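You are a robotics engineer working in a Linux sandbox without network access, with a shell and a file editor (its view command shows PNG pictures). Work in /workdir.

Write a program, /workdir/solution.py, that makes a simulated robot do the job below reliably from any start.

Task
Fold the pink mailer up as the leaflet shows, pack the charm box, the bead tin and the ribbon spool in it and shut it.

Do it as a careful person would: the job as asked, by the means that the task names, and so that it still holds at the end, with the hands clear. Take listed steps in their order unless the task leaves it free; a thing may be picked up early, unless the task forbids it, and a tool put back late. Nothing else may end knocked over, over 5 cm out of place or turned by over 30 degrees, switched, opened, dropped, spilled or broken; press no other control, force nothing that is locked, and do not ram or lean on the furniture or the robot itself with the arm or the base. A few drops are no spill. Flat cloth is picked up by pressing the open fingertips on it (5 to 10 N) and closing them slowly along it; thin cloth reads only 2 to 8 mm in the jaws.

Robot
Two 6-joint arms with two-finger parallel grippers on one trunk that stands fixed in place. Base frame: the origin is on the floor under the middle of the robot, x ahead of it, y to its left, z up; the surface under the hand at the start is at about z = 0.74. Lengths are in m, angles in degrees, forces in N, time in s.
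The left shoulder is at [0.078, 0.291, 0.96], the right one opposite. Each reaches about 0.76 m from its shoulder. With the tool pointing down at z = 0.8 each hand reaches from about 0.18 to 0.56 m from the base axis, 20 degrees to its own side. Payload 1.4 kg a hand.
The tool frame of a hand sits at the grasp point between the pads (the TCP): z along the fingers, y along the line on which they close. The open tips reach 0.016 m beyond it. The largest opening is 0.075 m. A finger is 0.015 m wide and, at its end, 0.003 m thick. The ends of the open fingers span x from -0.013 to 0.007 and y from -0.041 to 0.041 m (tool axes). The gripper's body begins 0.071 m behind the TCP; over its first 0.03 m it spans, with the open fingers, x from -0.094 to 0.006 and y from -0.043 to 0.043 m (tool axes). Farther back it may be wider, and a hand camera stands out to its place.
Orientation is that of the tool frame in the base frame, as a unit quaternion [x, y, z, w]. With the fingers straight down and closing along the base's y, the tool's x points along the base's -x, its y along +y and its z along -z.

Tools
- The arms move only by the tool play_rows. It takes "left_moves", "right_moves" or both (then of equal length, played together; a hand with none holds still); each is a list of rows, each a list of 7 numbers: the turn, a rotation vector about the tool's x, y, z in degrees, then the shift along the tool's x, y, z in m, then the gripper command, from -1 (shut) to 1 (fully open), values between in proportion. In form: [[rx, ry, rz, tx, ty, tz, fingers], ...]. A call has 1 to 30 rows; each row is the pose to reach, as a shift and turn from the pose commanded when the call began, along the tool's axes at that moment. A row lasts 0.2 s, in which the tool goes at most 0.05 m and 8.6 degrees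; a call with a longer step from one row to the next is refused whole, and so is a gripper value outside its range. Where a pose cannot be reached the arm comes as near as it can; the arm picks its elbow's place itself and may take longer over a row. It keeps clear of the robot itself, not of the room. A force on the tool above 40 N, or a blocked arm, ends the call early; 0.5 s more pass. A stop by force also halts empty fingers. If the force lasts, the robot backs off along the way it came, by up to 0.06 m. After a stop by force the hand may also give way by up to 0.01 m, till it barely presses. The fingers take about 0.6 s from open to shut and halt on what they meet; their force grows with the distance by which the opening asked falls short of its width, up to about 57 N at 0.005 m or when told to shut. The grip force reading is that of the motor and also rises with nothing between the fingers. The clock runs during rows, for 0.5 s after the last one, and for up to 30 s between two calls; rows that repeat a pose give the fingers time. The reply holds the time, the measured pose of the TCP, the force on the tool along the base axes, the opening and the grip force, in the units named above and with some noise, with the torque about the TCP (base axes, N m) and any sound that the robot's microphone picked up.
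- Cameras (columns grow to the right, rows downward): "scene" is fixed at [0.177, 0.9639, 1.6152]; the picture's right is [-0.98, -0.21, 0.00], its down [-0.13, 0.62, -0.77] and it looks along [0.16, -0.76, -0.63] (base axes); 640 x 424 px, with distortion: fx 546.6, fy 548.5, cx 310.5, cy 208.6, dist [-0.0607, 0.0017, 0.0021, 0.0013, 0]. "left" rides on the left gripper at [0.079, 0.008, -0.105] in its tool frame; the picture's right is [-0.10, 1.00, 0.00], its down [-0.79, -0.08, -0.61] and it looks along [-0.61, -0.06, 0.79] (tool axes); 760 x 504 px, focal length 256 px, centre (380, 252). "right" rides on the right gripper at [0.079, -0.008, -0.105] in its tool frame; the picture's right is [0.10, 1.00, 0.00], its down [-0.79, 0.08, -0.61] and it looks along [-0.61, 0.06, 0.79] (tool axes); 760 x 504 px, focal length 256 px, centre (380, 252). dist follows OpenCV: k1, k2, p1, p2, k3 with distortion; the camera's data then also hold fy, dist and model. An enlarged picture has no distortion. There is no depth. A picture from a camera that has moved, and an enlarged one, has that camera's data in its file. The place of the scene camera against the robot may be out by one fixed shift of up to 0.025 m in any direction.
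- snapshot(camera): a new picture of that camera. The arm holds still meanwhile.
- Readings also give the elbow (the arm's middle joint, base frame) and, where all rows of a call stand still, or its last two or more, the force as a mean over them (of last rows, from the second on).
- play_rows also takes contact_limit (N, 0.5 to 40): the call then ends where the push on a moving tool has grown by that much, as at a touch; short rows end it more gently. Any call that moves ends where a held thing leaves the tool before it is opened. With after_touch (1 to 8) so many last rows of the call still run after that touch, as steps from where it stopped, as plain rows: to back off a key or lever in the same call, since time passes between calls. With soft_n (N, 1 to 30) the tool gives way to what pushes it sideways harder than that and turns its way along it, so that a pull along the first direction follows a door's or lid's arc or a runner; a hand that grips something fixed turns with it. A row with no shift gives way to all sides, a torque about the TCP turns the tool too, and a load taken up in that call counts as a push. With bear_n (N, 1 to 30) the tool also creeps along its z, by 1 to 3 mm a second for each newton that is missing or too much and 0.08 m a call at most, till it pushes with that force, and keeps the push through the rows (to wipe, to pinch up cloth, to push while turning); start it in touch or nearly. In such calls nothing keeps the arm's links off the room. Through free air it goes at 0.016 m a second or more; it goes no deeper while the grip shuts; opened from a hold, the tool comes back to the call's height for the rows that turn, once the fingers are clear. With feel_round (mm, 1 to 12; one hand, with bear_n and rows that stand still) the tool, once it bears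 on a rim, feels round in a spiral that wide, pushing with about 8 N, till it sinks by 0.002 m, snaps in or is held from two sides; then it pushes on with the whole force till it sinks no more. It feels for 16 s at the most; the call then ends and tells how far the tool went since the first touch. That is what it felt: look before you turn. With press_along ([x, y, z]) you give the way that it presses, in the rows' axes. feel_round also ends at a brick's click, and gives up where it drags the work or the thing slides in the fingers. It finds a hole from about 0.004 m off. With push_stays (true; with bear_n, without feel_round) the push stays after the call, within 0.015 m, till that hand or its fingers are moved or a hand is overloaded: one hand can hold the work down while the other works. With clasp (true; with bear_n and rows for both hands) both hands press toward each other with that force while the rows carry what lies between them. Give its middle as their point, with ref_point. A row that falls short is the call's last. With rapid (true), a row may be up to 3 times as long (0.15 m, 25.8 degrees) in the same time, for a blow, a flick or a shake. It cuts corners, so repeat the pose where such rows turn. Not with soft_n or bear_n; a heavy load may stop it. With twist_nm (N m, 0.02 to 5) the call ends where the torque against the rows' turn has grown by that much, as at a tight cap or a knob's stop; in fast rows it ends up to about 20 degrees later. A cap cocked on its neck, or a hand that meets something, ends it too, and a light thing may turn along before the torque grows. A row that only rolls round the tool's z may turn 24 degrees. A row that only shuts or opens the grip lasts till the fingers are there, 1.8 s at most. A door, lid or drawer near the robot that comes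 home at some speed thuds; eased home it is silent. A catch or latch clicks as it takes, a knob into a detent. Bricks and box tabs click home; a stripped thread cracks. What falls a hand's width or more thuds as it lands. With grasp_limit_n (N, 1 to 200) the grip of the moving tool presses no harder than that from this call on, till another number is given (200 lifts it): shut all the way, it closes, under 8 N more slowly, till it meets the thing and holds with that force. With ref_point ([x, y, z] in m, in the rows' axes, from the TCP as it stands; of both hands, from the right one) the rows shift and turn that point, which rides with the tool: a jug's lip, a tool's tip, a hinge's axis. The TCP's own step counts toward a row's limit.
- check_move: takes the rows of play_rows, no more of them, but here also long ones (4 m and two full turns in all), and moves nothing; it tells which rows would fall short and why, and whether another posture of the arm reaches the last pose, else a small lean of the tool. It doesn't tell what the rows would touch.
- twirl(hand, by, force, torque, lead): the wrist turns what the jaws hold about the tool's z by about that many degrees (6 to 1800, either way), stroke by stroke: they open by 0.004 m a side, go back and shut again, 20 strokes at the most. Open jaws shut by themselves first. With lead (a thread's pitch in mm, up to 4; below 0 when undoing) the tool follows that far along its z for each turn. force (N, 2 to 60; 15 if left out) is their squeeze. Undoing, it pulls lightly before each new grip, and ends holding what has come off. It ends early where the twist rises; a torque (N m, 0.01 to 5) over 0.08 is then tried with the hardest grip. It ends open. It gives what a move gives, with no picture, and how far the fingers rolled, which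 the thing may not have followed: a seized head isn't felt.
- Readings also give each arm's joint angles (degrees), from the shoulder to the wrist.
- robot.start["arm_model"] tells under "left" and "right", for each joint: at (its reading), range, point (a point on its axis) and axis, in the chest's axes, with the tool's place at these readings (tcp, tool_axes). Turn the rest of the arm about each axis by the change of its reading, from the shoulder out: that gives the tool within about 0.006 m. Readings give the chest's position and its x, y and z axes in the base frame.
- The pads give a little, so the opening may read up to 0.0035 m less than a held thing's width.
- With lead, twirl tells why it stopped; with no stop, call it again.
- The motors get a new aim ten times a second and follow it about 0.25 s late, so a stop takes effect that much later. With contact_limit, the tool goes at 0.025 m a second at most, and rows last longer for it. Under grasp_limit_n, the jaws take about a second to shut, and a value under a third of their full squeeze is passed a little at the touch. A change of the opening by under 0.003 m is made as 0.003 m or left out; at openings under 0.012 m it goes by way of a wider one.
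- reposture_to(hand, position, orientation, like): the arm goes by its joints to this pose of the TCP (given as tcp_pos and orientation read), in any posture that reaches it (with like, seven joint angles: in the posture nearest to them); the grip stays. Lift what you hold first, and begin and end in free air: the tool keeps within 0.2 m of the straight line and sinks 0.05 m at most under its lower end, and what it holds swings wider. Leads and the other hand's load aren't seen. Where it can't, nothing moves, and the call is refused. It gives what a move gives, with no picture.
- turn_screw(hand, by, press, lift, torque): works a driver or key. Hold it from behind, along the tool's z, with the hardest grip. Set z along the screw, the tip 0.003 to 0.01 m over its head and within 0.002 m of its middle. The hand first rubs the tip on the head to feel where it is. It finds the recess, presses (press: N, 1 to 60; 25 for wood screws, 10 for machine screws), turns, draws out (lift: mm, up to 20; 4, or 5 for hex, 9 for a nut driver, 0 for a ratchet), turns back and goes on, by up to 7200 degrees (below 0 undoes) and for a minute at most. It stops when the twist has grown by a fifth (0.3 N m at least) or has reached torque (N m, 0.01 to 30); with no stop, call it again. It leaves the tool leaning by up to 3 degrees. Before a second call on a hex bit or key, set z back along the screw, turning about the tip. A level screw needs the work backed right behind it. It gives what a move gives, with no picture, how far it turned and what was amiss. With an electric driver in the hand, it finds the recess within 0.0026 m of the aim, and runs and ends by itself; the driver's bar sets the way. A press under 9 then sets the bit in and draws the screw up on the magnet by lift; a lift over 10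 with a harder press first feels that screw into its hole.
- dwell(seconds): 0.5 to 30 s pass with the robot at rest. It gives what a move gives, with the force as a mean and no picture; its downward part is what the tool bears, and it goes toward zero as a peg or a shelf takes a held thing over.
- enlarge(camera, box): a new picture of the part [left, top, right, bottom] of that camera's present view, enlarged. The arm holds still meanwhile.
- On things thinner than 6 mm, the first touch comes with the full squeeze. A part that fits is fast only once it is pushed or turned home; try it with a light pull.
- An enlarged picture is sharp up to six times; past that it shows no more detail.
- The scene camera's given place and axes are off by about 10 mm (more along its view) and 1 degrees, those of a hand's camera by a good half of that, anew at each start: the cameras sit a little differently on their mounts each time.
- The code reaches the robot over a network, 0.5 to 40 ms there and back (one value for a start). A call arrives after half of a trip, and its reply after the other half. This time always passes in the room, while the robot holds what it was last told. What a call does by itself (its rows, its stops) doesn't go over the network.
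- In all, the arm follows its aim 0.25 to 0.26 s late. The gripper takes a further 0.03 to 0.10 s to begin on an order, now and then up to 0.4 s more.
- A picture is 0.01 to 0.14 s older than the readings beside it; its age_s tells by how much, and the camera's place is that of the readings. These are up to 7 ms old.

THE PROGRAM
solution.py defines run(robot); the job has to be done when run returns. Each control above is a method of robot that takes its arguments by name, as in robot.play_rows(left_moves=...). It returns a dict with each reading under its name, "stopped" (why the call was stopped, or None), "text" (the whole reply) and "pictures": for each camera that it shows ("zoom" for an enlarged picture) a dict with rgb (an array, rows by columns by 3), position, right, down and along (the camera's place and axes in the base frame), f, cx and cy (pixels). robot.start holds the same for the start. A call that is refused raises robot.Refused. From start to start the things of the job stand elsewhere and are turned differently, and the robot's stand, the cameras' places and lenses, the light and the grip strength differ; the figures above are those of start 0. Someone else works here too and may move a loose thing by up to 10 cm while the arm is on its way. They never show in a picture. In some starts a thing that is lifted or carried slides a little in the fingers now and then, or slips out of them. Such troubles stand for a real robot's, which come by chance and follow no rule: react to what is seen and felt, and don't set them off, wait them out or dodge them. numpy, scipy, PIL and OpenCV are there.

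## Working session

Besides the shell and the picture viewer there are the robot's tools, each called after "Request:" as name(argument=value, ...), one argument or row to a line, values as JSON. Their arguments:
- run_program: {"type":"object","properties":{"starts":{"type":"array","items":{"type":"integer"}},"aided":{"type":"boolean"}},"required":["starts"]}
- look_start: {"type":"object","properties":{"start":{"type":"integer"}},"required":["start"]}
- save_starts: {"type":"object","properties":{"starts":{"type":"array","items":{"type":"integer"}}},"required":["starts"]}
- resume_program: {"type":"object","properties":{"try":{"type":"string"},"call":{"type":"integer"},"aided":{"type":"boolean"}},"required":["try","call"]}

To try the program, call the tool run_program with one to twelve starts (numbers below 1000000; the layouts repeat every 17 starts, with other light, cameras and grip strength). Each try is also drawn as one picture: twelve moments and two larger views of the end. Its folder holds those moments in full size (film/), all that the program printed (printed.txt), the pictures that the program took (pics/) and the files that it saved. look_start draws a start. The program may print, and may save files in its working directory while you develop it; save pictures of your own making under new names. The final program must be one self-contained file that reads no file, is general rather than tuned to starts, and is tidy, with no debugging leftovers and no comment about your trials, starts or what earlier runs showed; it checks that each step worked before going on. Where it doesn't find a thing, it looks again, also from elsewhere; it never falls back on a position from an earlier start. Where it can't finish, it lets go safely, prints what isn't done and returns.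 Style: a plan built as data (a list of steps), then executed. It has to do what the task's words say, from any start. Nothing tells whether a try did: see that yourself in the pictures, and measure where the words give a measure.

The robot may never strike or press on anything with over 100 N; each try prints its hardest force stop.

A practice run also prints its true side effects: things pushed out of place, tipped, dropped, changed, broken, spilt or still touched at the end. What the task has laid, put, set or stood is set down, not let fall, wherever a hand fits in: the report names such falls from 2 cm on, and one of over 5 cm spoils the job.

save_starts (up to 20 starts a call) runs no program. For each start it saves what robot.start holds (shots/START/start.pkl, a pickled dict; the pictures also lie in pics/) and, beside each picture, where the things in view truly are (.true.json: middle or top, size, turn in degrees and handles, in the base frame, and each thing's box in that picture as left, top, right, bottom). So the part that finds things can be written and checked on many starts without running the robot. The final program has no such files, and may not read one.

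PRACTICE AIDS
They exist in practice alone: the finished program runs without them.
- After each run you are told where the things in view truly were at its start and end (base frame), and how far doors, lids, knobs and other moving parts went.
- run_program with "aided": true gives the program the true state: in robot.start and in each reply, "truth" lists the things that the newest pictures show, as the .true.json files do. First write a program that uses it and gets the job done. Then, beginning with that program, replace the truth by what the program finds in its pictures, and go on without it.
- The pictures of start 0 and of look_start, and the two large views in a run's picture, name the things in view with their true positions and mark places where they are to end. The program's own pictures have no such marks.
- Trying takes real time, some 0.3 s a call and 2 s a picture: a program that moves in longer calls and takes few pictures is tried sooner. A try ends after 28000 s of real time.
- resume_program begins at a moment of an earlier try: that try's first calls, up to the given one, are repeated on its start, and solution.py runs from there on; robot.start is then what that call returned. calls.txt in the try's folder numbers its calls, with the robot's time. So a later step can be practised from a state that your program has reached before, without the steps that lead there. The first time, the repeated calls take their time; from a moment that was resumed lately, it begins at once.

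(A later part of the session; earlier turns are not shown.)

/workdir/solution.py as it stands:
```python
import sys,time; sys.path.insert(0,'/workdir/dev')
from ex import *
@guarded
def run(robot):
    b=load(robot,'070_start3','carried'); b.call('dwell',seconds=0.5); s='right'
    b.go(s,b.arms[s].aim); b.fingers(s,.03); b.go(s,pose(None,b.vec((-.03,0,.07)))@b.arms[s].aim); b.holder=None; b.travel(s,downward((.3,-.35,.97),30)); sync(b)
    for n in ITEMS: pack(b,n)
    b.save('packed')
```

```bash
cd /workdir && for r in 070 074 075 076; do echo "#### $r"; grep -v -e '^import' -e '^from' -e '^@guarded' -e '^def run' runs/${r}_start3/solution.py; echo; cat runs/${r}_start3/log.txt | cut -c1-170; done
```

```text
#### 070
    b=load(robot,'069_start3','left_done'); b.call('dwell',seconds=0.5); O=['BW','FW','LID','TF','LLW','RLW']
    b.travel('left',downward((.3,.2,.97),0)); wall_carry(b,on_table(.355,-.065,0)); sync(b); b.save('carried')
    b.pinch('left','left lid wing',WG('left'),.045,.03); b.rep('left','pinch',only=O)
    b.angles['lid']=0; b.go('left',b.place('left lid wing')@WG('left'),-3*Z); b.rep('left','tilt',only=O)
    s='right'; b.go(s,b.arms[s].aim); b.fingers(s,.03); b.go(s,pose(None,b.vec((-.03,0,.07)))@b.arms[s].aim); sync(b)
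    b.travel(s,downward((.33,-.25,.97),30)); b.pinch(s,'right lid wing',WG(s),.045,.03); b.rep(s,'pinch',only=O); b.save('wings')
    M0=b.M; M1=on_table(.475,-.065,0)
    for steps,f in ((((.3,3,30),(.6,5,60)),2),(((1,5,93),),2),(((1,15,93),(1,25,92)),4),(((1,35,91),(1,44,90)),4)):
        b.move({s:[b.place(s+' lid wing',ang(LID=l,LLW=w,RLW=w),between(M0,M1,k))@WG(s) for k,l,w in steps] for s in SIDES},{s:-f*Z for s in SIDES},step=.02,linger=1)
        b.M=between(M0,M1,steps[-1][0])
        for s in SIDES: b.rep(s,f'{steps[-1][1:]}',only=O)
    b.call('dwell',seconds=3); b.save('tilted'); b.move({s:b.arms[s].aim for s in SIDES}); b.move({s:b.arms[s].aim for s in SIDES},opening=.02,linger=2); b.rep('left','open',only=O)
    b.move({s:[back(b.arms[s].aim,.03),pose(None,.01*Z+.07*SIGN[s]*Y+.02*X)@back(b.arms[s].aim,.03)] for s in SIDES}); b.rep('left','free',only=O); sync(b); b.save('engaged')
    b.travel('left',downward((.36,.2,.97),0,20)); b.scene()

569 carried r [-0.5 -93 30.4] aim+ [-2 4 0] felt [0 0.6 -5.2] w9.0 | box [6 1 2] 1 0 BW=90 FW=89 LFE=90 LIW=99 LOW=90 LWT=81 LID=-20 RFE=90 RIW=101 ROW=90 RWT=79
== saved carried at call 569
575 pinch   l [82.8 119.5 132] aim+ [-1 -1 1] felt [0 0.1 0.4] w2.2 | box [4 4 2] 1 0 BW=90 FW=89 LLW=1 LID=-20 RLW=0 TF=0
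577 tilt    l [59.5 120.9 135.5] aim+ [-2 -3 1] felt [0.7 -1.4 -5.4] w2.2 | box [4 5 2] 1 0 BW=89 FW=89 LLW=2 LID=-0 RLW=0
591 pinch   r [58.7 -117.8 134.6] aim+ [0 -1 2] felt [-0.1 -0.6 0.9] w2.2 | box [4 5 2] 1 0 LLW=1 LID=-1 RLW=0 TF=-2
== saved wings at call 591
593 (5, 60) l [15 102.8 131.3] aim+ [6 -2 2] felt [1.8 -0.7 -3.2] w2.2 | box [-10 5 11] 2 9 LLW=58 RLW=60
593 (5, 60) r [16.1 -101.6 130.1] aim+ [4 1 3] felt [0.5 -0.1 -1.9] w2.2 | box [-10 5 11] 2 9 LLW=58 RLW=60
595 (5, 93) l [7.7 83.1 128.6] aim+ [8 -3 4] felt [0.9 0.2 -1.5] w2.2 | box [-19 4 20] 2 19 LLW=90 LID=24 RLW=94
595 (5, 93) r [11.7 -81 127.3] aim+ [4 0 6] felt [-0.1 -0.4 -0.8] w2.2 | box [-19 4 20] 2 19 LLW=90 LID=24 RLW=94
597 (25, 92)l [-9.7 84.1 108.7] aim+ [5 -3 6] felt [1.1 -0.2 -3.2] w2.2 | box [-17 4 22] 2 20 LLW=89 RLW=93
597 (25, 92)r [-7.6 -81.7 108.2] aim+ [3 1 6] felt [-1.5 -0.6 -1.7] w2.2 | box [-17 4 22] 2 20 LLW=89 RLW=93
599 (44, 90)l [-20.2 83.7 86.8] aim+ [3 -1 4] felt [1.7 -0.3 -3.3] w2.2 | box [-10 5 14] 1 12 LLW=88 RLW=90
599 (44, 90)r [-19.2 -82.3 88.1] aim+ [2 0 3] felt [1.4 -0.1 -4.2] w2.2 | box [-10 5 14] 1 12 LLW=88 RLW=90
== saved tilted at call 600
604 open    l [-19.6 83.7 88.7] aim+ [2 -1 2] felt [2.6 -0.5 -0.9] w20.2 | box [4 6 1] 1 0 FW=90 LLW=86 RLW=86
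606 free    l [-28.4 151.5 106.2] aim+ [1 1 1] felt [-0 0.1 0.5] w20.2 | box [4 6 1] 1 0 LLW=86 RLW=86
== saved engaged at call 606
#### 074
    b=load(robot,'070_start3','engaged'); b.call('dwell',seconds=0.5); sync(b,ang(LID=32)); s='right'
    prop(b); w=.06; at=(0,w/2,.016)
    b.go(s,pose(None,b.vec((0.02,-.04,.05)))@b.arms[s].aim)
    T=vee(b,32,0,70,w)[0]; b.travel(s,[pose(None,b.vec((-.05,-.15,.04)))@T,pose(None,b.vec((0,0,.04)))@T],opening=w); st(b,s,'over',at); b.save('over')
    for lid,th,p,f in ((34,0,75,1),(38,5,78,2.5),(39,20,80,3.5),(39,40,80,4),(39,60,80,4.5),(39,80,80,5),(39,100,80,5),(39,115,82,5)):
        T,n=vee(b,lid,th,p,w); b.work(s,T,f*n,step=.015); st(b,s,f'{th}',at)
    b.rep('left','prop',only=()); b.save('folded'); b.scene()
    b.go(s,[vee(b,39,90,80,w)[0],vee(b,39,60,80,w)[0],back(vee(b,39,50,75,w)[0],.04)],step=.02); st(b,s,'free',at)

613 prop    l [-30.5 63.8 58.2] aim+ [5 0 8] felt [-0 0.5 -10.5] w0.0 | box [6 4 1] 0 0 
       {'LID': 32.2, 'TF': -1.3, 'LLW': 86.3, 'RLW': 85.5, 'FW': 89.5, 'BW': None}
617 over    r [-21.1 -0.6 231.9] aim+ [-1 1 2] felt [-0.3 -0.2 0.5] w60.2 | box [6 4 1] 0 0 
       {'LID': 31.5, 'TF': -1.3, 'LLW': 86.5, 'RLW': 85.3, 'FW': 89.5, 'BW': None}
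== saved over at call 617
619 0       r [-38.4 2.1 201.2] aim+ [12 -2 -10] felt [2.8 -0.1 -4.6] w60.2 | box [6 4 1] 0 0 
       {'LID': 34.2, 'TF': 5.7, 'LLW': 86.2, 'RLW': 86.2, 'FW': 89.5, 'BW': None}
621 5       r [-61.7 0.8 180.2] aim+ [24 -1 2] felt [2 -0.5 -1.1] w60.2 | box [7 4 1] 0 0 
       {'LID': 44.9, 'TF': 6.2, 'LLW': 87.9, 'RLW': 87.9, 'FW': 89.5, 'BW': None}
623 20      r [-64.9 -0.3 162.9] aim+ [19 0 10] felt [0.8 -0.4 -0.8] w60.2 | box [7 4 1] 0 0 
       {'LID': 44.7, 'TF': 0.3, 'LLW': 88.0, 'RLW': 87.9, 'FW': 89.5, 'BW': None}
625 40      r [-65.9 0.2 141.6] aim+ [14 0 18] felt [0.8 -0.3 1.1] w60.2 | box [7 4 1] 0 0 
       {'LID': 44.3, 'TF': 0.3, 'LLW': 87.9, 'RLW': 87.9, 'FW': 89.5, 'BW': None}
627 60      r [-58.5 2.5 130.8] aim+ [6 -3 15] felt [0.7 -0.7 0.4] w60.2 | box [7 4 1] 0 0 
       {'LID': 44.1, 'TF': 0.3, 'LLW': 87.9, 'RLW': 87.9, 'FW': 89.5, 'BW': None}
629 80      r [-43.3 4 121.9] aim+ [-5 -4 11] felt [0.8 -0.3 0.3] w60.2 | box [7 4 1] 0 0 
       {'LID': 35.0, 'TF': 0.4, 'LLW': 86.0, 'RLW': 86.5, 'FW': 89.5, 'BW': None}
631 100     r [-29.2 4.8 126.5] aim+ [-11 -5 -5] felt [2.5 -0.2 -2.9] w60.2 | box [7 4 2] 0 0 
       {'LID': 32.1, 'TF': 0.1, 'LLW': 84.9, 'RLW': 85.2, 'FW': 89.5, 'BW': None}
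633 115     r [-9.7 6 134] aim+ [-21 -6 -18] felt [2.6 -0.1 -4.8] w60.2 | box [7 4 1] 0 0 
       {'LID': 26.2, 'TF': 0.1, 'LLW': 80.5, 'RLW': 82.4, 'FW': 89.5, 'BW': None}
633 prop    l [-31.3 62.4 57.7] aim+ [5 1 8] felt [-1.2 -0.2 -10.4] w0.0 | box [7 4 1] 0 0 
== saved folded at call 633
636 free    r [-64.6 -2.6 189.3] aim+ [2 2 2] felt [0.6 0.4 0] w60.2 | box [5 3 2] 0 0 
       {'LID': 31.1, 'TF': 1.1, 'LLW': 83.2, 'RLW': 84.6, 'FW': 89.5, 'BW': 88.7}
#### 075
    b=load(robot,'074_start3','over'); b.call('dwell',seconds=0.5); sync(b,ang(LID=32)); s='right'
    w=.066; at=(0,w/2,.016); b.arms[s].opening=w; b.arms[s].contact=at
    for lid,th,p,n in ((32,0,72,1),(39,0,74,1),(45,2,76,2),(46,12,78,2),(46,25,80,2),(46,40,80,1),(46,55,80,1),(46,70,80,1),(46,85,80,1),(46,100,80,2)):
        T,_=vee(b,lid,th,p,w,.036); servo(b,s,T,n=n); st(b,s,f'{th}',at)
    b.rep('left','prop',only=()); b.save('folded'); b.scene()
    print(vclamp(b,46,105), inv(b.M)@vclamp(b,46,105)[0])

620 0       r [-19.1 2.7 194.6] aim+ [0 -3 -4] felt [0.4 -0.1 -0.8] w66.1 | box [4 6 1] 1 0 
       {'LID': 32.0, 'TF': 1.3, 'LLW': 86.3, 'RLW': 85.4, 'FW': 89.5, 'BW': None}
622 0       r [-30.2 -1.5 175] aim+ [-4 1 5] felt [-0.6 -0.1 1.1] w66.1 | box [4 6 1] 1 0 
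       {'LID': 39.5, 'TF': 1.7, 'LLW': 87.6, 'RLW': 87.4, 'FW': 89.5, 'BW': None}
626 2       r [-42.1 -0.9 170.5] aim+ [-5 1 -2] felt [-1.8 0.1 0.5] w66.1 | box [4 6 1] 1 0 
       {'LID': 42.3, 'TF': 2.7, 'LLW': 88.5, 'RLW': 87.8, 'FW': 89.5, 'BW': None}
630 12      r [-50 -0.7 166.8] aim+ [-2 1 -5] felt [-2.1 0.1 -2.2] w65.8 | box [1 4 1] -1 0 
       {'LID': 42.6, 'TF': 9.0, 'LLW': 87.8, 'RLW': 87.8, 'FW': 89.5, 'BW': None}
634 25      r [-55 1.5 159.1] aim+ [-1 -2 -4] felt [-1.8 0.3 -7.9] w65.8 | box [1 4 2] -1 0 
       {'LID': 42.7, 'TF': 22.8, 'LLW': 87.8, 'RLW': 87.8, 'FW': 89.5, 'BW': None}
636 40      r [-57.2 -0 142.5] aim+ [-1 0 3] felt [-1.8 0.3 -7.4] w65.8 | box [1 4 2] -1 0 
       {'LID': 42.7, 'TF': 53.7, 'LLW': 87.8, 'RLW': 87.8, 'FW': 89.5, 'BW': None}
638 55      r [-60.4 -0 132.6] aim+ [2 0 3] felt [-1.6 0.1 -6.1] w65.8 | box [1 4 2] -1 0 
       {'LID': 42.7, 'TF': 68.8, 'LLW': 87.8, 'RLW': 87.8, 'FW': 89.5, 'BW': None}
640 70      r [-66.2 0.1 119.5] aim+ [11 0 8] felt [-0.1 0.2 -4.3] w66.1 | box [1 4 1] -1 0 
       {'LID': 42.7, 'TF': 81.8, 'LLW': 87.8, 'RLW': 87.8, 'FW': 89.5, 'BW': None}
642 85      r [-62.9 -2.2 112.9] aim+ [12 2 6] felt [1.6 0.5 -3] w66.1 | box [1 4 1] -1 0 
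       {'LID': 42.7, 'TF': 89.4, 'LLW': 87.9, 'RLW': 87.8, 'FW': 89.5, 'BW': None}
646 100     r [-45.5 2.3 108.6] aim+ [2 -2 4] felt [3.6 1 -1.7] w66.4 | box [2 5 2] 0 0 
       {'LID': 42.0, 'TF': 107.3, 'LLW': 87.6, 'RLW': 87.7, 'FW': 89.5, 'BW': None}
646 prop    l [-34.1 63.8 57.6] aim+ [5 2 8] felt [-1.2 0.3 -10.2] w0.0 | box [2 5 2] 0 0 
== saved folded at call 646
(array([[-0.0110856, -0.987899, 0.154701, 0.456608],
       [-0.999939, 0.0109522, -0.00171506, -0.0667691],
       [0, -0.15471, -0.98796, 0.868723],
       [0, 0, 0, 1]]), np.float64(0.04864592862553645)) [[1.03813e-17 -0.98796 0.15471 -0.0203561]
 [-1 1.18666e-17 -1.51274e-18 0]
 [0 -0.15471 -0.98796 0.128723]
 [0 0 0 1]]
#### 076
    b=load(robot,'075_start3','folded'); b.call('dwell',seconds=0.5); sync(b,ang(LID=42)); s='right'; a=b.arms[s]
    for w,f in ((.058,3),(.052,2)):
        T,_=vee(b,43,104,83,w,.038); b.work(s,T,(f,0,-1.5),opening=w,step=.015); st(b,s,f'w{w}',(0,w/2,.016))
    T,w=vclamp(b,43,106); a.contact=TIP; b.holder=None; b.work(s,T,(0,0,-1.5),opening=w,step=.015,linger=2); st(b,s,'clamp')
    b.go('left',b.arms['left'].pose); b.go('left',[pose(None,b.vec((-.012,.03,.012)))@b.arms['left'].aim,pose(None,b.vec((-.03,.09,.04)))@b.arms['left'].aim],step=.015); st(b,s,'noprop'); b.save('clamped')
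    for lid in (49,55,61,66,70):
        T,w=vclamp(b,lid,107); servo(b,s,T,most=4,n=1); st(b,s,f'{lid}')
    b.save('in'); b.scene()
    b.go(s,a.aim,opening=.062,linger=2); st(b,s,'open'); b.go(s,back(a.aim,.06)); st(b,s,'free'); sync(b); b.save('inserted')
    def at(l): return b.hand(app(fold({**b.angles,'lid':l})['lid'],(.095,0,-.0015)),(.35,0,-1),-X)
    b.travel(s,at(50),opening=0); 
    for l in (66,74,82,88,91,92):
        servo(b,s,at(l),most=12,n=1); st(b,s,f'press{l}')
    b.work(s,at(92),-12*Z,linger=2); st(b,s,'hard'); b.work(s,[at(90),at(60)]); st(b,s,'free'); b.call('dwell',seconds=10); st(b,s,'later'); b.save('shut'); b.scene()

649 w0.058  r [-37.1 2.3 114.3] aim+ [-2 -2 1] felt [2.8 -0 -1.9] w58.5 | box [4 7 1] 1 0 
       {'LID': 38.1, 'TF': 110.1, 'LLW': 86.7, 'RLW': 87.2, 'FW': 89.5, 'BW': 89.9}
651 w0.052  r [-33.5 1.3 114.1] aim+ [-6 -1 1] felt [1.2 -0.3 -0.9] w51.8 | box [4 7 1] 1 0 
       {'LID': 37.5, 'TF': 113.8, 'LLW': 86.5, 'RLW': 87.1, 'FW': 89.5, 'BW': 89.8}
653 clamp   r [-10.3 3.4 117.1] aim+ [-4 -4 0] felt [-0.6 -0.3 -1.5] w48.4 | box [4 7 1] 1 0 
       {'LID': 38.3, 'TF': 115.6, 'LLW': 86.8, 'RLW': 87.2, 'FW': 89.5, 'BW': 90.1}
    ! 657 stopped in row 5 (right hand): the held thing left the tool; the commanded pose is now the measured one
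657 noprop  r [-11.9 3.6 117.1] aim+ [-3 -4 0] felt [-0.4 -0.4 -1.4] w48.2 | box [4 7 1] 1 0 
       {'LID': 39.0, 'TF': 114.9, 'LLW': 87.0, 'RLW': 87.3, 'FW': 89.5, 'BW': 90.2}
== saved clamped at call 657
    ! 659 stopped in row 2 (right hand): the held thing left the tool; the commanded pose is now the measured one
659 49      r [-16.7 0.3 115.3] aim+ [0 0 0] felt [0 0 0] w48.2 | box [5 4 1] 0 0 
       {'LID': 42.5, 'TF': 111.7, 'LLW': 87.6, 'RLW': 87.7, 'FW': 89.5, 'BW': 90.2}
661 55      r [-20.3 0.1 107.9] aim+ [-3 0 -7] felt [1.1 0.2 -2.6] w48.2 | box [6 5 1] 0 0 
       {'LID': 47.9, 'TF': 111.1, 'LLW': 88.0, 'RLW': 88.0, 'FW': 89.5, 'BW': 90.3}
663 61      r [-22.5 -0.2 95] aim+ [-4 0 -3] felt [0.7 0.3 -2.6] w48.2 | box [11 5 1] 0 0 
       {'LID': 57.4, 'TF': 108.3, 'LLW': 88.2, 'RLW': 88.2, 'FW': 89.5, 'BW': 90.5}
665 66      r [-25.7 -0.1 86.7] aim+ [-3 0 -3] felt [-0.3 0.2 -1.4] w48.2 | box [11 5 1] 0 0 
       {'LID': 62.5, 'TF': 107.6, 'LLW': 88.4, 'RLW': 88.4, 'FW': 89.5, 'BW': 90.7}
667 70      r [-27.8 0 81.4] aim+ [-2 0 -3] felt [0.1 0.4 -1.6] w48.2 | box [11 5 1] 0 0 
       {'LID': 65.9, 'TF': 107.4, 'LLW': 88.5, 'RLW': 88.5, 'FW': 89.5, 'BW': 91.2}
== saved in at call 667
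670 open    r [-28.7 -1 80.1] aim+ [-1 1 -2] felt [-0.3 -0.1 0.2] w62.2 | box [13 5 1] 0 0 
       {'LID': 64.8, 'TF': 104.3, 'LLW': 88.4, 'RLW': 88.4, 'FW': 89.4, 'BW': None}
672 free    r [-62.9 -1.4 126.5] aim+ [0 1 1] felt [-0.6 -0.2 0.8] w62.2 | box [13 5 1] 0 0 
       {'LID': 64.8, 'TF': 104.3, 'LLW': 88.4, 'RLW': 88.4, 'FW': 89.4, 'BW': None}
== saved inserted at call 672
676 press66 r [-24.3 -2.6 105.1] aim+ [-3 3 -1] felt [-0.1 -0.1 0] w0.0 | box [4 6 1] 0 0 
       {'LID': 65.5, 'TF': 104.1, 'LLW': 88.4, 'RLW': 88.5, 'FW': 89.4, 'BW': 91.1}
678 press74 r [-26.3 -1.9 100.9] aim+ [-6 2 -9] felt [0.1 0.6 -2.8] w0.0 | box [4 6 1] 0 0 
       {'LID': 67.6, 'TF': 103.7, 'LLW': 88.5, 'RLW': 88.5, 'FW': 89.4, 'BW': None}
680 press82 r [-31.8 -2.2 82.3] aim+ [-3 2 -3] felt [-0.3 0.7 -2.9] w0.0 | box [4 6 2] 0 0 
       {'LID': 79.1, 'TF': 98.7, 'LLW': 88.7, 'RLW': 88.8, 'FW': 89.4, 'BW': None}
682 press88 r [-33.8 -1.6 69] aim+ [-2 1 0] felt [-0.7 0.6 -2.3] w0.0 | box [3 7 1] 0 0 
       {'LID': 87.2, 'TF': 92.4, 'LLW': 88.9, 'RLW': 88.9, 'FW': 89.2, 'BW': None}
684 press91 r [-34.1 -1.4 65.7] aim+ [-2 1 -1] felt [-0.8 0.7 -2.5] w0.0 | box [3 7 1] 0 0 
       {'LID': 89.2, 'TF': 90.5, 'LLW': 89.0, 'RLW': 89.0, 'FW': 89.1, 'BW': None}
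686 press92 r [-34.7 -1.2 62.7] aim+ [-2 1 0] felt [-1.5 0.3 -1.2] w0.0 | box [3 7 1] 0 0 
       {'LID': 91.1, 'TF': 88.5, 'LLW': 89.0, 'RLW': 89.0, 'FW': 89.2, 'BW': None}
688 hard    r [-35.4 -2 60.5] aim+ [-1 2 2] felt [-0.6 -0.2 -10.6] w0.0 | box [3 7 1] 0 0 
       {'LID': 91.1, 'TF': 88.5, 'LLW': 89.0, 'RLW': 89.0, 'FW': 89.2, 'BW': None}
690 free    r [-23 0.5 110.6] aim+ [0 -1 3] felt [-0.6 -0.2 1.2] w0.0 | box [3 7 1] 0 0 
       {'LID': 91.1, 'TF': 88.5, 'LLW': 89.0, 'RLW': 89.0, 'FW': 89.2, 'BW': 91.2}
691 later   r [-22.5 0.4 112.3] aim+ [0 -1 1] felt [-0.3 -0 0.5] w0.0 | box [3 7 1] 0 0 
       {'LID': 91.1, 'TF': 88.5, 'LLW': 89.0, 'RLW': 89.0, 'FW': 89.2, 'BW': 91.2}
== saved shut at call 691
```

```bash
cd /workdir && for r in 048 051 063 065 069; do echo "#### $r"; grep -v -e '^import' -e '^from' -e '^@guarded' -e '^def run' runs/${r}_start3/solution.py; echo; cat runs/${r}_start3/log.txt | cut -c1-150 | grep -v -e 'RBE[0-9]' -e 'LBE[0-9]' -e ' up[0-9]' | head -40; done
```

```text
#### 048
    b=load(robot,'045_start3','bw'); b.call('dwell',seconds=0.5)
    b.let_go('left',.05); park(b,'left'); sync(b); b.rep('left','start')
    b.travel('right',downward((.33,-.12,1.0),-60))
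    reposition(b,[on_table(.39,-.19,-55),on_table(.385,-.22,-25),on_table(.368,-.22,0)]); 
    holder(b,'right'); sync(b); b.rep('right','hold'); b.save('rhold')
    ear(b,'LBE'); ear(b,'LFE'); b.scene(); park(b,'left')
    b.let_go('right',.07); park(b,'right'); sync(b); holder(b,'left'); sync(b); b.rep('left','hold'); b.save('lhold')
    ear(b,'RBE'); ear(b,'RFE'); b.scene(); b.save('ears')
    raise_side(b,'right'); b.scene(); b.save('raised')

268 start   l [-338.8   31.9  203.3] aim+ [-2  1  1] F [-0.7 -0.9 -0.9] felt [-0.1  0.4  1.2] w40.0 | box [-3  7  1] 1 0 BW=81 LID=-21 RBE=-9 RFE=-10
278 pinch   r [-64.9  -1.5  33. ] aim+ [1 1 0] F [ 0.2 -0.1 -0.1] felt [-0.1 -0.1  0.7] w2.2 | box [-2  7  2] 1 0 BW=80 FW=80 LBE=-9 LFE=-10 LID=-21 R
286 carried r [-79.1  -1.1 112.9] aim+ [ 0  1 -1] F [ 1.2 -0.9  0.7] felt [0.2 0.1 0.6] w40.3 | box [6 7 2] 1 0 BW=71 FW=80 LBE=-9 LFE=-10 LID=-23 RBE
296 hold    r [-63.9 -62.8  31.9] aim+ [3 2 1] F [-0.3 -0.9 -7.3] felt [-0.   0.2 -8.4] w2.2 | box [6 5 1] 0 0 BW=71 FW=83 LFE=-10 LID=-23 RBE=-9 RFE=
== saved rhold at call 296
300 LBE     l [ 98.4 123.3  23. ] aim+ [-1  0 -1] F [ 2.2 -1.6  0.3] felt [-0.4  0.8  0. ] w0.0 | box [6 5 1] 0 0 BW=71 FW=83 LBE=-9 RBE=-9 RFE=-10
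313 rest    l [ 22.5 134.6 117.5] aim+ [1 0 4] F [0.6 0.4 0.3] felt [-0.4  0.8  1. ] w0.0 | box [4 0 2] 0 0 FW=84 LBE=26 LFE=-10 LLW=63 RBE=-9 RFE=-10
317 LFE     l [-89.  123.5  22. ] aim+ [-2  0  0] F [ 1.2 -1.7 -0.1] felt [-0.2  0.2  0.4] w0.0 | box [6 5 2] 1 0 BW=82 FW=84 LBE=26 LFE=-10 RBE=-9 RF
319 LFE20   l [-54.6 128.3  25.8] aim+ [ 2  6 -4] F [ 2.5 -0.7 -0.5] felt [0.2 2.7 3. ] w0.0 | box [6 5 2] 1 0 BW=82 FW=84 LFE=16
321 LFE60   l [-31.7 115.4  26.2] aim+ [3 2 1] F [ 1.8 -1.9 -0.7] felt [ 0.7 -0.5  0.4] w0.0 | box [6 5 2] 1 0 BW=82 FW=84 LFE=58
323 LFE100  l [-23.   88.7  31.3] aim+ [2 1 1] F [ 1.4 -2.3 -0.8] felt [-0.6  0.8  1.7] w0.0 | box [6 5 2] 1 0 BW=82 FW=85 LFE=99
325 LFE140  l [-32.4  65.4  31.6] aim+ [ 2 -1  0] F [ 0.7 -2.6 -0.4] felt [-0.8 -0.7 -0.4] w0.0 | box [6 5 2] 1 0 BW=82 FW=85 LFE=137
327 LFE175  l [-53.1  54.1  30.1] aim+ [ 2 -3  2] F [-1.3 -1.7 -1.7] felt [-2.  -1.3 -1. ] w0.0 | box [6 5 2] 1 0 BW=82 FW=85 LFE=172
330 rest    l [-29.1 133.5 120.6] aim+ [1 1 1] F [-0.   0.9  0.3] felt [ 0.  0. -0.] w0.0 | box [6 5 2] 1 0 FW=84 LBE=26 LFE=102 LLW=63 RBE=-9 RFE=-10
351 hold    l [-65.6  60.7  33.3] aim+ [ 0 -1  0] F [ -0.1   0.6 -11.5] felt [  0.7  -1.1 -11.4] w2.5 | box [6 5 2] 1 0 BW=80 FW=83 LBE=26 LFE=102 LLW
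== saved lhold at call 351
355 RBE     r [  91.7 -125.7   20.3] aim+ [1 3 2] F [-1.2  1.1  0.7] felt [ 0.   0.8 -0.8] w0.0 | box [6 5 2] 1 0 BW=80 FW=82 LBE=26 LFE=102 RBE=-9
368 rest    r [  23.  -125.5  128.8] aim+ [ 0 -1  1] F [-0.1 -0.2  0.5] felt [ 0.2 -0.3  0.2] w0.0 | box [7 6 2] 1 0 FW=82 LBE=26 LFE=102 RBE=95 RFE=-
372 RFE     r [ -93.8 -124.5   21.9] aim+ [2 1 0] F [-0.6  0.3  1.1] felt [ 0.8  2.2 -2.2] w0.0 | box [6 5 2] 0 0 FW=82 LBE=26 LFE=102 RBE=95 RFE=-10
374 RFE20   r [ -53.2 -132.6   23.7] aim+ [ 0 -1 -2] F [ 2.1  0.  -0.1] felt [ 1.2  1.  -1.5] w0.0 | box [6 6 2] 1 0 FW=82 RFE=17
376 RFE60   r [ -31.9 -118.1   26.6] aim+ [2 1 0] F [1.5 0.9 1.3] felt [ 1.5  2.2 -1.2] w0.0 | box [7 6 2] 1 0 FW=82 RFE=55
378 RFE100  r [-23.6 -91.2  31.8] aim+ [1 1 0] F [-0.6  0.4 -0.3] felt [ 0.   2.4 -1.3] w0.0 | box [7 6 2] 1 0 BW=63 FW=82 RFE=100
380 RFE140  r [-37.5 -64.1  30.7] aim+ [5 0 1] F [-0.2  2.4  0.5] felt [-0.6  1.6 -0.8] w0.0 | box [7 6 2] 1 0 BW=63 FW=82 RFE=150
382 RFE175  r [-52.5 -54.1  31.4] aim+ [-1  3  1] F [-3.1  2.4 -0.1] felt [-2.3  1.4 -0.9] w0.0 | box [6 6 2] 1 0 BW=63 FW=82 RFE=172
385 rest    r [ -24.  -123.5  131.2] aim+ [1 0 0] F [-0.8 -0.5  0.2] felt [ 0.2  0.7 -0.6] w0.0 | box [6 6 2] 0 0 FW=82 LBE=26 LFE=102 RBE=95 RFE=102
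== saved ears at call 386
392 lifted  l [-70.1  67.9  49.5] aim+ [ 3 -3  4] F [-0.5  1.5  0.3] felt [-0.   0.1  0.9] w2.5 | box [-1 12 12] 0 6 BW=63 FW=78 LBE=26 LFE=102 LOW=2 
394 under   r [   1.4 -206.     6.1] aim+ [-1  8  2] F [-1.4  2.7  0.7] felt [ 0.3  2.1 -0.8] w0.0 | box [ 0 15 10] 0 6 FW=78 LBE=26 LFE=102 LOW=2 RBE
399 down    l [-68.4  70.4  33.4] aim+ [ 1 -8 -2] F [  0.7  -1.7 -13.2] felt [  0.8  -1.9 -12.1] w2.5 | box [ 2 15  2] 0 0 FW=84 LBE=26 LFE=102 RBE=95
== saved raised at call 406
#### 051
def swap(b,s):
    o=OTHER[s]; park(b,s); b.let_go(o,.07); park(b,o); sync(b); holder(b,s); sync(b); b.rep(s,'hold')
    b=load(robot,'048_start3','rhold'); b.call('dwell',seconds=0.5); sync(b)
    carry(b,[on_table(.358,-.195,0)]); swap(b,'left'); b.save('lhold')
    ear(b,'RBE'); ear(b,'RFE'); swap(b,'right'); b.save('rhold')
    ear(b,'LBE'); ear(b,'LFE'); b.save('ears'); raise_back(b,'left'); b.save('backup')
    raise_side(b,'left'); b.save('raised'); sync(b)
    roll_side(b,'left'); b.save('rolled')

323 hold    l [-65.1  60.1  31. ] aim+ [-1  0  2] F [ -0.6   0.2 -10.5] felt [  0.2  -0.2 -10.1] w2.2 | box [5 6 2] 1 0 BW=71 FW=83 LBE=-9 LFE=-10 LID
== saved lhold at call 323
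327 RBE     r [  95.4 -125.    19.1] aim+ [2 2 1] F [-1.8  0.4  0.8] felt [-0.   0.5 -0.4] w0.0 | box [5 6 2] 1 0 BW=71 FW=83 LBE=-9 LFE=-10 RBE=-9
336 rest    r [  24.8 -146.1   88.6] aim+ [ 0 -1  1] F [ 0.6 -0.7  0.6] felt [ 0.  -0.5  0.5] w0.0 | box [5 6 2] 1 0 FW=82 LBE=-9 LFE=-10 RBE=97 RFE=-
340 RFE     r [ -92.3 -124.6   23.3] aim+ [ 0  2 -1] F [0.6 0.1 0.7] felt [ 0.7  1.3 -1.5] w0.0 | box [5 5 2] 1 0 FW=82 LBE=-9 LFE=-10 RBE=97 RFE=-10
342 RFE60   r [ -30.2 -119.1   25.9] aim+ [1 2 1] F [2.2 0.7 1. ] felt [ 1.1  2.7 -1.4] w0.0 | box [8 7 2] 3 0 FW=82 RFE=51
344 RFE140  r [-33.7 -64.   31.5] aim+ [3 1 0] F [-0.9  0.9 -0.3] felt [-0.8  1.5 -0.7] w0.0 | box [8 7 2] 3 0 BW=66 FW=82 RFE=148
346 RFE165  r [-49.  -53.8  31. ] aim+ [3 2 1] F [-1.4  1.3 -1.4] felt [-1.7  2.1 -1.6] w0.0 | box [8 7 2] 2 0 BW=66 FW=82 RFE=172
349 rest    r [ -23.1 -147.3  101.8] aim+ [-1  0 -2] F [ 0.  -0.1  0.4] felt [ 0.4  0.3 -0.7] w0.0 | box [7 7 2] 2 0 FW=82 LBE=-9 LFE=-10 RBE=97 RFE=1
369 hold    r [-63.8 -63.6  31.5] aim+ [2 4 2] F [ 0.2  2.3 -9.2] felt [  0.5   1.1 -12.1] w2.2 | box [6 5 1] 1 0 BW=66 FW=83 LFE=-10 LID=-23 RBE=97 R
== saved rhold at call 369
373 LBE     l [100.1 124.2  22.4] aim+ [ 0 -1 -2] F [ 1.6 -0.7 -0.7] felt [ 0.   0.1 -0.2] w0.0 | box [6 5 1] 1 0 BW=66 FW=84 LBE=-9 RBE=97 RFE=99
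382 rest    l [ 24.6 147.3  88.4] aim+ [0 0 1] F [-0.5  0.9  1.5] felt [ 0.1 -0.7 -0.6] w0.0 | box [6 5 1] 0 0 FW=84 LBE=101 LFE=-10 RBE=97 RFE=99
386 LFE     l [-89.7 122.9  19.9] aim+ [-2  0  2] F [-0.7 -1.1 -0.4] felt [-1.4  3.   3.3] w0.0 | box [6 5 1] 0 0 FW=84 LBE=101 LFE=-10 RBE=97 RFE=99
388 LFE60   l [-31.9 115.6  25.8] aim+ [4 2 1] F [ 1.1 -1.7 -1.5] felt [0.4 0.2 1. ] w0.0 | box [7 5 1] 0 0 FW=84 LFE=55
390 LFE140  l [-31.6  64.9  30.9] aim+ [ 1 -2  1] F [-0.3 -1.9  0. ] felt [-0.9 -0.6 -0.5] w0.0 | box [7 5 1] 0 0 BW=65 FW=84 LFE=138
392 LFE165  l [-51.1  53.4  28.8] aim+ [ 6 -1  3] F [-0.1 -1.  -0.9] felt [-1.  -0.1  0.1] w0.0 | box [7 5 1] 0 0 BW=65 FW=84 LFE=171
395 rest    l [-24.6 147.8  98.9] aim+ [1 0 1] F [-1.   1.3  0.5] felt [ 0.  -0.2 -0. ] w0.0 | box [7 5 1] 0 0 FW=84 LBE=101 LFE=101 RBE=97 RFE=99
== saved ears at call 395
399 behind  l [132.  120.7  68.7] aim+ [-3 -2 -1] F [ 1.4 -1.  -0.7] felt [ 0.  -0.6 -0.6] w0.0 | box [6 5 1] 1 0 FW=84 LBE=101 LID=-23 RBE=97 RFE=99
401 pushed  l [ 67.  120.8  93.4] aim+ [-1 -2  5] F [-0.7 -0.2  0.2] felt [-0.7 -0.5 -0.3] w0.0 | box [6 5 4] 1 2 FW=86 LBE=101 LFE=101 LLW=3 RBE=97 R
404 free    l [ 97.  166.6  86.3] aim+ [2 2 3] F [-1.6  0.8  0.6] felt [0.2 0.3 0.4] w0.0 | box [6 5 2] 1 0 BW=81 FW=84 LBE=101 RBE=97 RFE=99
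== saved backup at call 404
410 lifted  r [-59.  -63.3  55.3] aim+ [0 1 0] F [ 0.4 -0.9  0.3] felt [ 0.  -0.   1.9] w2.2 | box [ 4  7 18] 1 10 BW=79 FW=81 RBE=97 RFE=99 ROW=3
412 under   l [  3.2 204.    5. ] aim+ [-3 -6  3] F [ 1.  -1.9 -0.7] felt [ 0.4 -2.7 -1.6] w0.0 | box [ 5  3 17] 0 10 FW=81 LFE=101 RBE=97 RFE=99 ROW=
416 down    r [-60.3 -64.4  31.5] aim+ [2 4 2] F [ -0.3   2.8 -10.9] felt [  0.    1.1 -11.2] w2.2 | box [4 4 2] 0 0 FW=92 LBE=101 LFE=101 LIW=4 LOW=9
== saved raised at call 422
424 open    l [ -0.9 110.8 101.5] aim+ [ 1 -2  3] F [-1.3  0.5  0.8] felt [ 0.2 -1.  -0.7] w45.1 | box [6 5 2] 1 0 FW=92 LBE=101 LFE=101 LIW=4 LOW=80 
426 0.103   l [  2.   82.2 103.9] aim+ [-2 -1 -1] F [ 0.5 -3.   0.1] felt [ 0.4 -2.4 -1.3] w45.1 | box [6 5 1] 1 0 FW=92 LBE=101 LFE=101 LIW=9 LOW=91 
428 0.087   l [ 2.4 62.3 89.6] aim+ [-3  1 -3] F [ 0.8 -3.3 -2.1] felt [ 0.6 -2.9 -3.1] w45.1 | box [6 5 1] 1 0 FW=92 LBE=101 LFE=101 LIW=13 LOW=91 LW
430 0.07    l [ 2.6 54.9 73. ] aim+ [-3  1 -3] F [ 2.  -1.1 -4.2] felt [ 0.4 -1.3 -4.3] w45.4 | box [6 5 1] 1 0 FW=92 LBE=101 LFE=101 LIW=19 LOW=91 LW
432 0.052   l [ 2.4 54.5 60.1] aim+ [-2  1 -8] F [ 0.4 -2.2 -3.8] felt [ 0.5 -0.6 -4.3] w45.1 | box [6 5 1] 1 0 BW=78 FW=92 LBE=100 LFE=101 LIW=41 LOW
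434 0.032   l [ 3.9 51.6 37.3] aim+ [-4  4 -5] F [ 0.7 -1.7 -2.3] felt [-0.   0.4 -2.4] w45.1 | box [6 5 1] 1 0 BW=78 FW=91 LBE=95 LFE=101 LIW=76 LOW=
437 w0.033  l [ 4.4 79.2 35.7] aim+ [-5 11 -4] F [-1.3  2.  -0.9] felt [-0.5  0.9 -0.5] w31.4 | box [6 5 1] 1 0 BW=78 FW=91 LBE=91 LFE=98 LIW=93 LOW=9
439 w0.022  l [ 4.4 83.2 35.4] aim+ [-4  7 -3] F [-0.8  1.3 -1.2] felt [-0.7  0.7  0.1] w23.0 | box [6 5 1] 1 0 BW=79 FW=91 LBE=89 LFE=94 LIW=107 LOW=
441 w0.012  l [ 3.8 85.8 35.4] aim+ [-4  4 -3] F [-0.8  0.7 -1. ] felt [-0.6  0.3 -0.2] w15.7 | box [6 5 1] 1 0 BW=80 FW=91 LBE=90 LFE=92 LIW=116 LOW=
443 shut    l [ 4.  88.7 35.4] aim+ [-4  1 -4] F [-1.2  1.9 -0.2] felt [-0.8  0.1 -0. ] w8.4 | box [6 5 1] 1 0 BW=80 FW=91 LBE=90 LFE=90 LIW=124 LOW=9
446 opened  l [ 3.8 83.8 36. ] aim+ [-4  7 -4] F [ 0.3  1.4 -0.9] felt [-0.8  0.7 -0. ] w30.5 | box [6 5 1] 1 0 BW=80 FW=91 LBE=89 LFE=90 LIW=109 LOW=
448 free    l [-26.3  92.2  93.1] aim+ [ 0 -2  4] F [ 0.4 -0.9  0.6] felt [ 0.1 -0.2  0.1] w30.5 | box [6 6 2] 1 0 BW=80 FW=91 LBE=88 LFE=90 LIW=66 LO
== saved rolled at call 449
#### 063
    b=load(robot,'051_start3','backup'); b.call('dwell',seconds=0.5); sync(b); s='right'
    b.go(s,b.place('front wall',ang(FW=91))@b.G,-8*Z); b.rep(s,'fw91')
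    lid_holder(b); b.let_go(s,.07); b.holder='left',8; park(b,s); sync(b); b.rep(s,'free'); b.save('lidheld')
    raise_side2(b,s); sync(b); b.save('raised')
    roll2(b,s); b.save('rolled'); b.call('dwell',seconds=1); b.rep(s,'dwell')
    b.go(s,b.arms[s].aim); b.fingers(s,.045); b.rep(s,'opened'); b.go(s,pose(None,.06*Z)@b.arms[s].aim); b.rep(s,'free'); b.look(s)

407 fw91    r [-59.2 -62.7 32] aim+ [1 3 1] felt [0 0.3 -7.2] w2.2 | box [5 6 1] 1 0 BW=81 FW=91 LBE=101 LFE=101 RBE=97 RFE=99
415 pinch   l [99.8 70.7 110.3] aim+ [-3 0 -2] felt [-0.2 0 -0.4] w2.2 | box [5 6 1] 1 0 BW=80 FW=91 LBE=101 LFE=101 LID=-22 RBE=97 RFE=99
417 bw      l [72.7 71.1 114.3] aim+ [1 -1 1] felt [-0 0.5 -8.1] w2.2 | box [5 6 1] 1 0 BW=92 FW=91 LBE=101 LFE=101 LLW=2 LID=-20 RBE=97 RFE=99
425 free    r [-76.4 -255.6 203.2] aim+ [0 0 1] felt [0.3 0.1 0.8] w40.3 | box [5 6 1] 1 0 BW=92 FW=88 LBE=101 LFE=101 LLW=2 LID=-20 RBE=97 RFE=98
== saved lidheld at call 425
431 lifted  l [71.6 77.7 137.5] aim+ [2 1 7] felt [-0.2 0.8 1.1] w2.2 | box [4 5 16] 2 8 BW=83 LBE=101 LFE=101 LID=-19 RFE=98
433 under   r [4.5 -212 6.1] aim+ [-5 14 2] felt [0.7 4 -2.1] w0.0 | box [11 13 14] 3 8 BW=83 LBE=101 LFE=101 LID=-20 RBE=97 RFE=98 ROW=2
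437 down    l [79.8 78.7 114.2] aim+ [-6 -8 1] felt [0.3 -3.6 -8.6] w2.2 | box [14 13 1] 1 0 BW=92 LBE=101 LFE=101 LLW=2 LID=-20 RBE=97 RFE=98 RIW=4 R
== saved raised at call 441
443 open    r [-3.6 -107.7 88.6] aim+ [3 -3 -2] felt [0.5 1.6 -1.8] w21.8 | box [5 4 2] 1 0 BW=92 RBE=97 RFE=98 RIW=4 ROW=81 RWT=8
445 12,8    r [-6.7 -86.1 85.2] aim+ [7 -2 1] felt [0.7 5.1 -2.8] w21.6 | box [4 1 1] 1 0 BW=92 FW=87 RBE=97 RFE=98 RIW=11 ROW=91 RWT=21
447 36,12   r [-6.7 -78.8 78.6] aim+ [7 -1 2] felt [0.5 4.3 -4.1] w21.8 | box [4 1 1] 1 0 BW=92 FW=87 RBE=97 RFE=98 RIW=11 ROW=91 RWT=43
449 62,15   r [-6.8 -77.2 74.5] aim+ [7 2 -2] felt [2.8 6.2 -13.2] w22.1 | box [4 1 1] 1 0 BW=92 FW=87 RBE=97 RFE=98 RIW=11 ROW=91 RWT=52
451 85,20   r [-6.9 -77.4 70.1] aim+ [7 4 -7] felt [4.2 4.7 -18.9] w22.1 | box [4 1 1] 1 0 BW=92 FW=87 RBE=97 RFE=98 RIW=11 ROW=91 RWT=60
453 90,40   r [-6.9 -76.3 67] aim+ [7 3 -12] felt [6 4 -23.9] w22.1 | box [4 1 1] 1 0 BW=92 FW=87 RBE=97 RFE=98 RIW=17 ROW=91 RWT=63
455 90,60   r [-7.2 -77.8 63] aim+ [7 3 -15] felt [7.3 3.1 -26.5] w19.6 | box [4 1 1] 1 0 BW=92 FW=87 RBE=97 RFE=98 RIW=30 ROW=90 RWT=65
457 90,76   r [-8.1 -82.4 57.8] aim+ [8 3 -16] felt [7.9 1.8 -27.3] w16.0 | box [4 1 1] 1 0 BW=92 FW=87 RBE=97 RFE=98 RIW=43 ROW=90 RWT=66
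459 90,88   r [-8.1 -85.7 56.6] aim+ [8 2 -22] felt [10.3 1.3 -31.6] w13.2 | box [4 1 1] 1 0 BW=91 FW=87 RBE=97 RFE=98 RIW=53 ROW=90 RWT=67
== saved rolled at call 459
460 dwell   r [-1.6 -91.5 59.2] aim+ [8 2 -22] felt [10.2 1.3 -31.3] w13.2 | box [4 1 1] 1 0 BW=91 FW=87 LBE=101 LLW=2 LID=-18 RBE=97 RFE=98 RIW=53 RO
464 opened  r [9.1 -87.6 39.9] aim+ [-3 -2 -3] felt [0.7 -0.4 -2.4] w44.8 | box [4 1 1] 1 0 BW=91 FW=87 LBE=101 LLW=2 LID=-18 RBE=94 RFE=91 RIW=61 ROW
466 free    r [5.5 -88.8 97.9] aim+ [0 -1 -1] felt [0.3 -0.2 -0.8] w44.8 | box [4 1 1] 1 0 BW=92 FW=87 LBE=101 LLW=2 LID=-19 RBE=93 RFE=91 RIW=31 ROW=
#### 065
    b=load(robot,'064_start3','rolled'); b.call('dwell',seconds=0.5); sync(b); s='right'; O=[s[0].upper()+k for k in('OW','WT','IW','FE','BE')]+['BW','FW']
    tab(b,s); b.look(s); zoom(b,s,(-.025,-.075,.005),70)
    P=lambda z,w:side_pose(b,s,(.0015-w/2,z),0,0,22,0)[0]
    b.go(s,b.arms[s].pose); b.fingers(s,.034); b.work(s,P(.016,.034),step=.01); b.rep(s,'low',only=O); tab(b,s)
    for w in (.028,.024,.02,.016,.012):
        b.work(s,P(.016+(.028-w)*.2,w),opening=w,linger=3); b.rep(s,f'{w}',only=O); tab(b,s)
    b.save('w12')
    b.fingers(s,0); b.rep(s,'shut',only=O); tab(b,s)
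    b.fingers(s,.04); b.rep(s,'opened',only=O); tab(b,s); b.go(s,pose(None,.07*Z)@b.arms[s].aim); b.rep(s,'free',only=O); tab(b,s)
    b.go(s,b.hand((.02,-.05,.07),(.1,0,-1),-X)); b.look(s); zoom(b,s,(-.025,-.086,.003),60); zoom(b,s,(.025,-.086,.003),60)

      89.1 96.6 65.0 tab v=66.2 z=3.4 grip 30.6
469 low     r [1.2 -78.8 17] aim+ [-1 1 -1] felt [0.2 -0 -1.2] w33.9 | box [6 5 1] 1 0 BW=91 FW=88 RBE=90 RFE=90 RIW=56 ROW=89 RWT=97
      88.9 97.3 56.5 tab v=58.2 z=6.9 grip 0.1
471 0.028   r [1.3 -81.2 16.8] aim+ [-2 0 -1] felt [-0.2 0.2 -0.1] w27.4 | box [6 5 1] 1 0 BW=91 FW=88 RBE=90 RFE=90 RIW=61 ROW=90 RWT=98
      90.1 98.2 61.4 tab v=64.1 z=3.5 grip 2.7
473 0.024   r [1.4 -82.1 17.1] aim+ [-2 -1 0] felt [-0.2 -0.1 -0.3] w25.2 | box [6 5 1] 1 0 BW=91 FW=88 RBE=90 RFE=90 RIW=67 ROW=89 RWT=95
      89.4 94.9 66.8 tab v=66.2 z=3.4 grip 9.5
475 0.02    r [1.2 -83 17.4] aim+ [-1 -2 0] felt [-0.3 -0.4 -0.2] w22.1 | box [6 5 2] 1 0 BW=91 FW=88 RBE=90 RFE=90 RIW=79 ROW=90 RWT=86
      89.5 86.1 78.9 tab v=69.8 z=3.4 grip 13.9
477 0.016   r [1.2 -85.4 18.3] aim+ [-1 -1 0] felt [-0.2 -0.3 -0.4] w17.1 | box [6 5 2] 1 0 BW=91 FW=88 RBE=90 RFE=90 RIW=95 ROW=90 RWT=76
      89.5 75.7 94.8 tab v=76.0 z=3.3 grip 10.6
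479 0.012   r [0.8 -88.5 19.1] aim+ [-1 0 0] felt [-0.3 -0 0.2] w12.3 | box [6 5 2] 1 0 BW=91 FW=88 RBE=90 RFE=90 RIW=106 ROW=90 RWT=70
      89.8 69.6 106.2 tab v=82.1 z=3.2 grip 6.3
== saved w12 at call 479
481 shut    r [0.3 -89.3 19.1] aim+ [-1 0 0] felt [-0.3 0.2 0.3] w8.4 | box [5 5 2] 1 0 BW=91 FW=86 RBE=90 RFE=90 RIW=111 ROW=90 RWT=69
      90.0 69.1 110.9 tab v=86.8 z=3.0 grip 52.0
483 opened  r [-0.2 -87.9 19.8] aim+ [0 -1 -1] felt [0 -0.1 -0.8] w40.6 | box [6 5 1] 1 0 BW=91 FW=86 RBE=90 RFE=90 RIW=89 ROW=88 RWT=71
      88.5 71.2 88.8 tab v=64.9 z=7.4 grip 0.1
485 free    r [-2.9 -87.7 89.2] aim+ [2 -1 0] felt [0.3 -0.2 -0.7] w40.3 | box [6 5 1] 1 0 FW=86 RBE=89 RFE=90 RIW=59 ROW=51 RWT=57
      51.2 56.6 58.6 tab v=68.4 z=72.3 grip 0.0
#### 069
    b=load(robot,'065_start3','w12'); b.call('dwell',seconds=0.5); s='right'
    P=lambda z,w:side_pose(b,s,(.0015-w/2,z),0,0,22,0)[0]
    b.fingers(s,.009); b.call('dwell',seconds=1); b.go(s,P(.014,.009),-5*Z,step=.01,linger=2); wall_holder(b,s); sync(b)
    b.let_go('left',.1); park(b,'left'); sync(b); b.rep(s,'parked'); b.save('right_done')
    s='left'
    raise_side3(b,s); sync(b); b.save('raised')
    roll3(b,s); b.save('rolled');  b.arms[s].opening=.034; latch(b,s); leave(b,s); sync(b); b.save('left_done'); park(b,s); b.scene()

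    ! 485 heard: click, click
495 wallholdr [-2.4 -90.2 30.8] aim+ [2 0 -1] felt [0.4 0.1 -7.3] w9.0 | box [5 5 2] 1 0 BW=91 FW=88 LBE=101 LFE=101 LID=-19 RFE=90 RIW=100 ROW=90 RWT
      89.7 80.7 99.7 tab v=86.8 z=1.7 grip 33.0
503 parked  r [-1.7 -90.2 30.8] aim+ [2 0 -1] felt [0.6 0.2 -7.7] w9.0 | box [6 5 2] 1 0 BW=91 FW=88 LBE=101 LFE=101 LID=-19 RFE=90 RIW=100 ROW=90 RWT
== saved right_done at call 503
509 lifted  r [-1.2 -94.7 34.3] aim+ [1 0 -1] felt [0.8 0.5 -1.8] w9.0 | box [6 4 18] 1 9 BW=91 FW=88 RFE=90 RIW=100 ROW=90 RWT=81
511 under   l [1.6 210.9 8.1] aim+ [-2 0 -1] felt [-0.7 1.9 1.5] w0.0 | box [6 3 18] 1 9 BW=91 FW=88 RFE=90 RIW=100 ROW=90 RWT=81
515 down    r [-1.1 -92.5 31] aim+ [1 2 -1] felt [0.8 0.4 -7.9] w9.0 | box [8 3 2] 0 0 BW=91 FW=88 LIW=3 LOW=6 LWT=3 LID=-19 RFE=90 RIW=100 ROW=90 RWT
== saved raised at call 519
521 open    l [-2.4 102.5 93.2] aim+ [2 8 -7] felt [0.1 0.2 0.7] w33.9 | box [5 5 2] 1 0 FW=88 LBE=101 LFE=101 LIW=4 LOW=84 LWT=5
523 12,8    l [-2.7 82.4 88.7] aim+ [3 6 -3] felt [0.3 -3.3 -2] w33.9 | box [5 5 2] 1 0 FW=88 LBE=101 LFE=101 LIW=11 LOW=91 LWT=15
525 36,12   l [-3.1 73.3 81.4] aim+ [3 7 -1] felt [0.1 -2.7 -4.8] w34.2 | box [5 5 2] 1 0 FW=88 LBE=101 LFE=101 LIW=12 LOW=91 LWT=37
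527 62,15   l [-3.6 67.4 66.8] aim+ [4 7 5] felt [-1.1 0.3 -4.4] w34.2 | box [5 5 1] 1 0 FW=88 LBE=101 LFE=101 LIW=11 LOW=90 LWT=71
529 85,20   l [-4 71.6 56.4] aim+ [4 2 7] felt [-0.1 -1 -8.8] w34.2 | box [5 5 1] 1 0 FW=88 LBE=101 LFE=101 LIW=12 LOW=86 LWT=93
531 eased   l [-2.5 64.7 70.6] aim+ [2 4 0] felt [0.2 -0.6 -0.6] w33.9 | box [5 5 2] 1 0 FW=88 LBE=101 LFE=101 LIW=5 LOW=91 LWT=73
533 wide    l [-3.9 53.9 64] aim+ [-3 1 2] felt [-0.7 -1.1 -0.5] w45.9 | box [5 5 1] 1 0 BW=91 FW=88 LBE=101 LFE=101 LIW=6 LOW=91 LWT=83
535 z44     l [-4.5 53.7 45.1] aim+ [-2 1 -4] felt [-0.1 -1.7 -4.9] w45.9 | box [5 5 1] 1 0 BW=91 FW=88 LBE=101 LFE=100 LIW=21 LOW=91 LWT=94
537 z30     l [-7.5 56.8 21.3] aim+ [1 2 6] felt [-0.6 -0.3 -3] w38.1 | box [5 5 1] 1 0 BW=91 FW=88 LBE=96 LFE=94 LIW=46 LOW=90 LWT=99
539 z16     l [-5.6 58.3 13] aim+ [-1 1 0] felt [-0.1 -0.1 -2.7] w38.1 | box [5 5 1] 1 0 BW=91 FW=88 LBE=95 LFE=94 LIW=51 LOW=90 LWT=99
== saved rolled at call 539
541 low     l [1.5 77.6 13.7] aim+ [-2 0 2] felt [-0.4 -0.1 0.4] w33.3 | box [5 5 1] 1 0 BW=91 FW=88 LBE=94 LFE=93 LIW=56 LOW=90 LWT=99
      90.4 98.8 56.3 tab v=59.4 z=5.1 grip 0.6
    ! 543 stopped in row 3 (left hand): the held thing left the tool; the commanded pose is now the measured one
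      89.3 97.5 63.4 tab v=65.4 z=3.5 grip 6.8
      89.1 89.1 75.2 tab v=69.0 z=3.4 grip 7.6
      89.2 77.1 92.8 tab v=75.3 z=3.3 grip 7.4
      89.6 70.4 104.6 tab v=81.1 z=3.2 grip 6.2
      89.8 74.8 105.4 tab v=86.8 z=2.4 grip 1.6
    ! 554 heard: click, click
554 down    l [-0.1 88.2 12.1] aim+ [0 2 2] felt [-0.8 0.8 -3.1] w9.5 | box [6 4 1] 1 0 BW=91 FW=89 LBE=90 LFE=90 LIW=100 LOW=90 LWT=81
      89.7 80.6 99.7 tab v=86.7 z=1.7 grip 2.2
560 free    l [-2.6 90 92.3] aim+ [2 -1 0] felt [0 -0 0.4] w39.5 | box [6 4 1] 1 0 FW=89 LBE=90 LFE=90 LIW=99 LOW=90 LWT=81 RFE=90 RIW=99 ROW=90 RWT=8
      89.6 80.6 98.6 tab v=85.5 z=1.7 grip 0.1
== saved left_done at call 560
```

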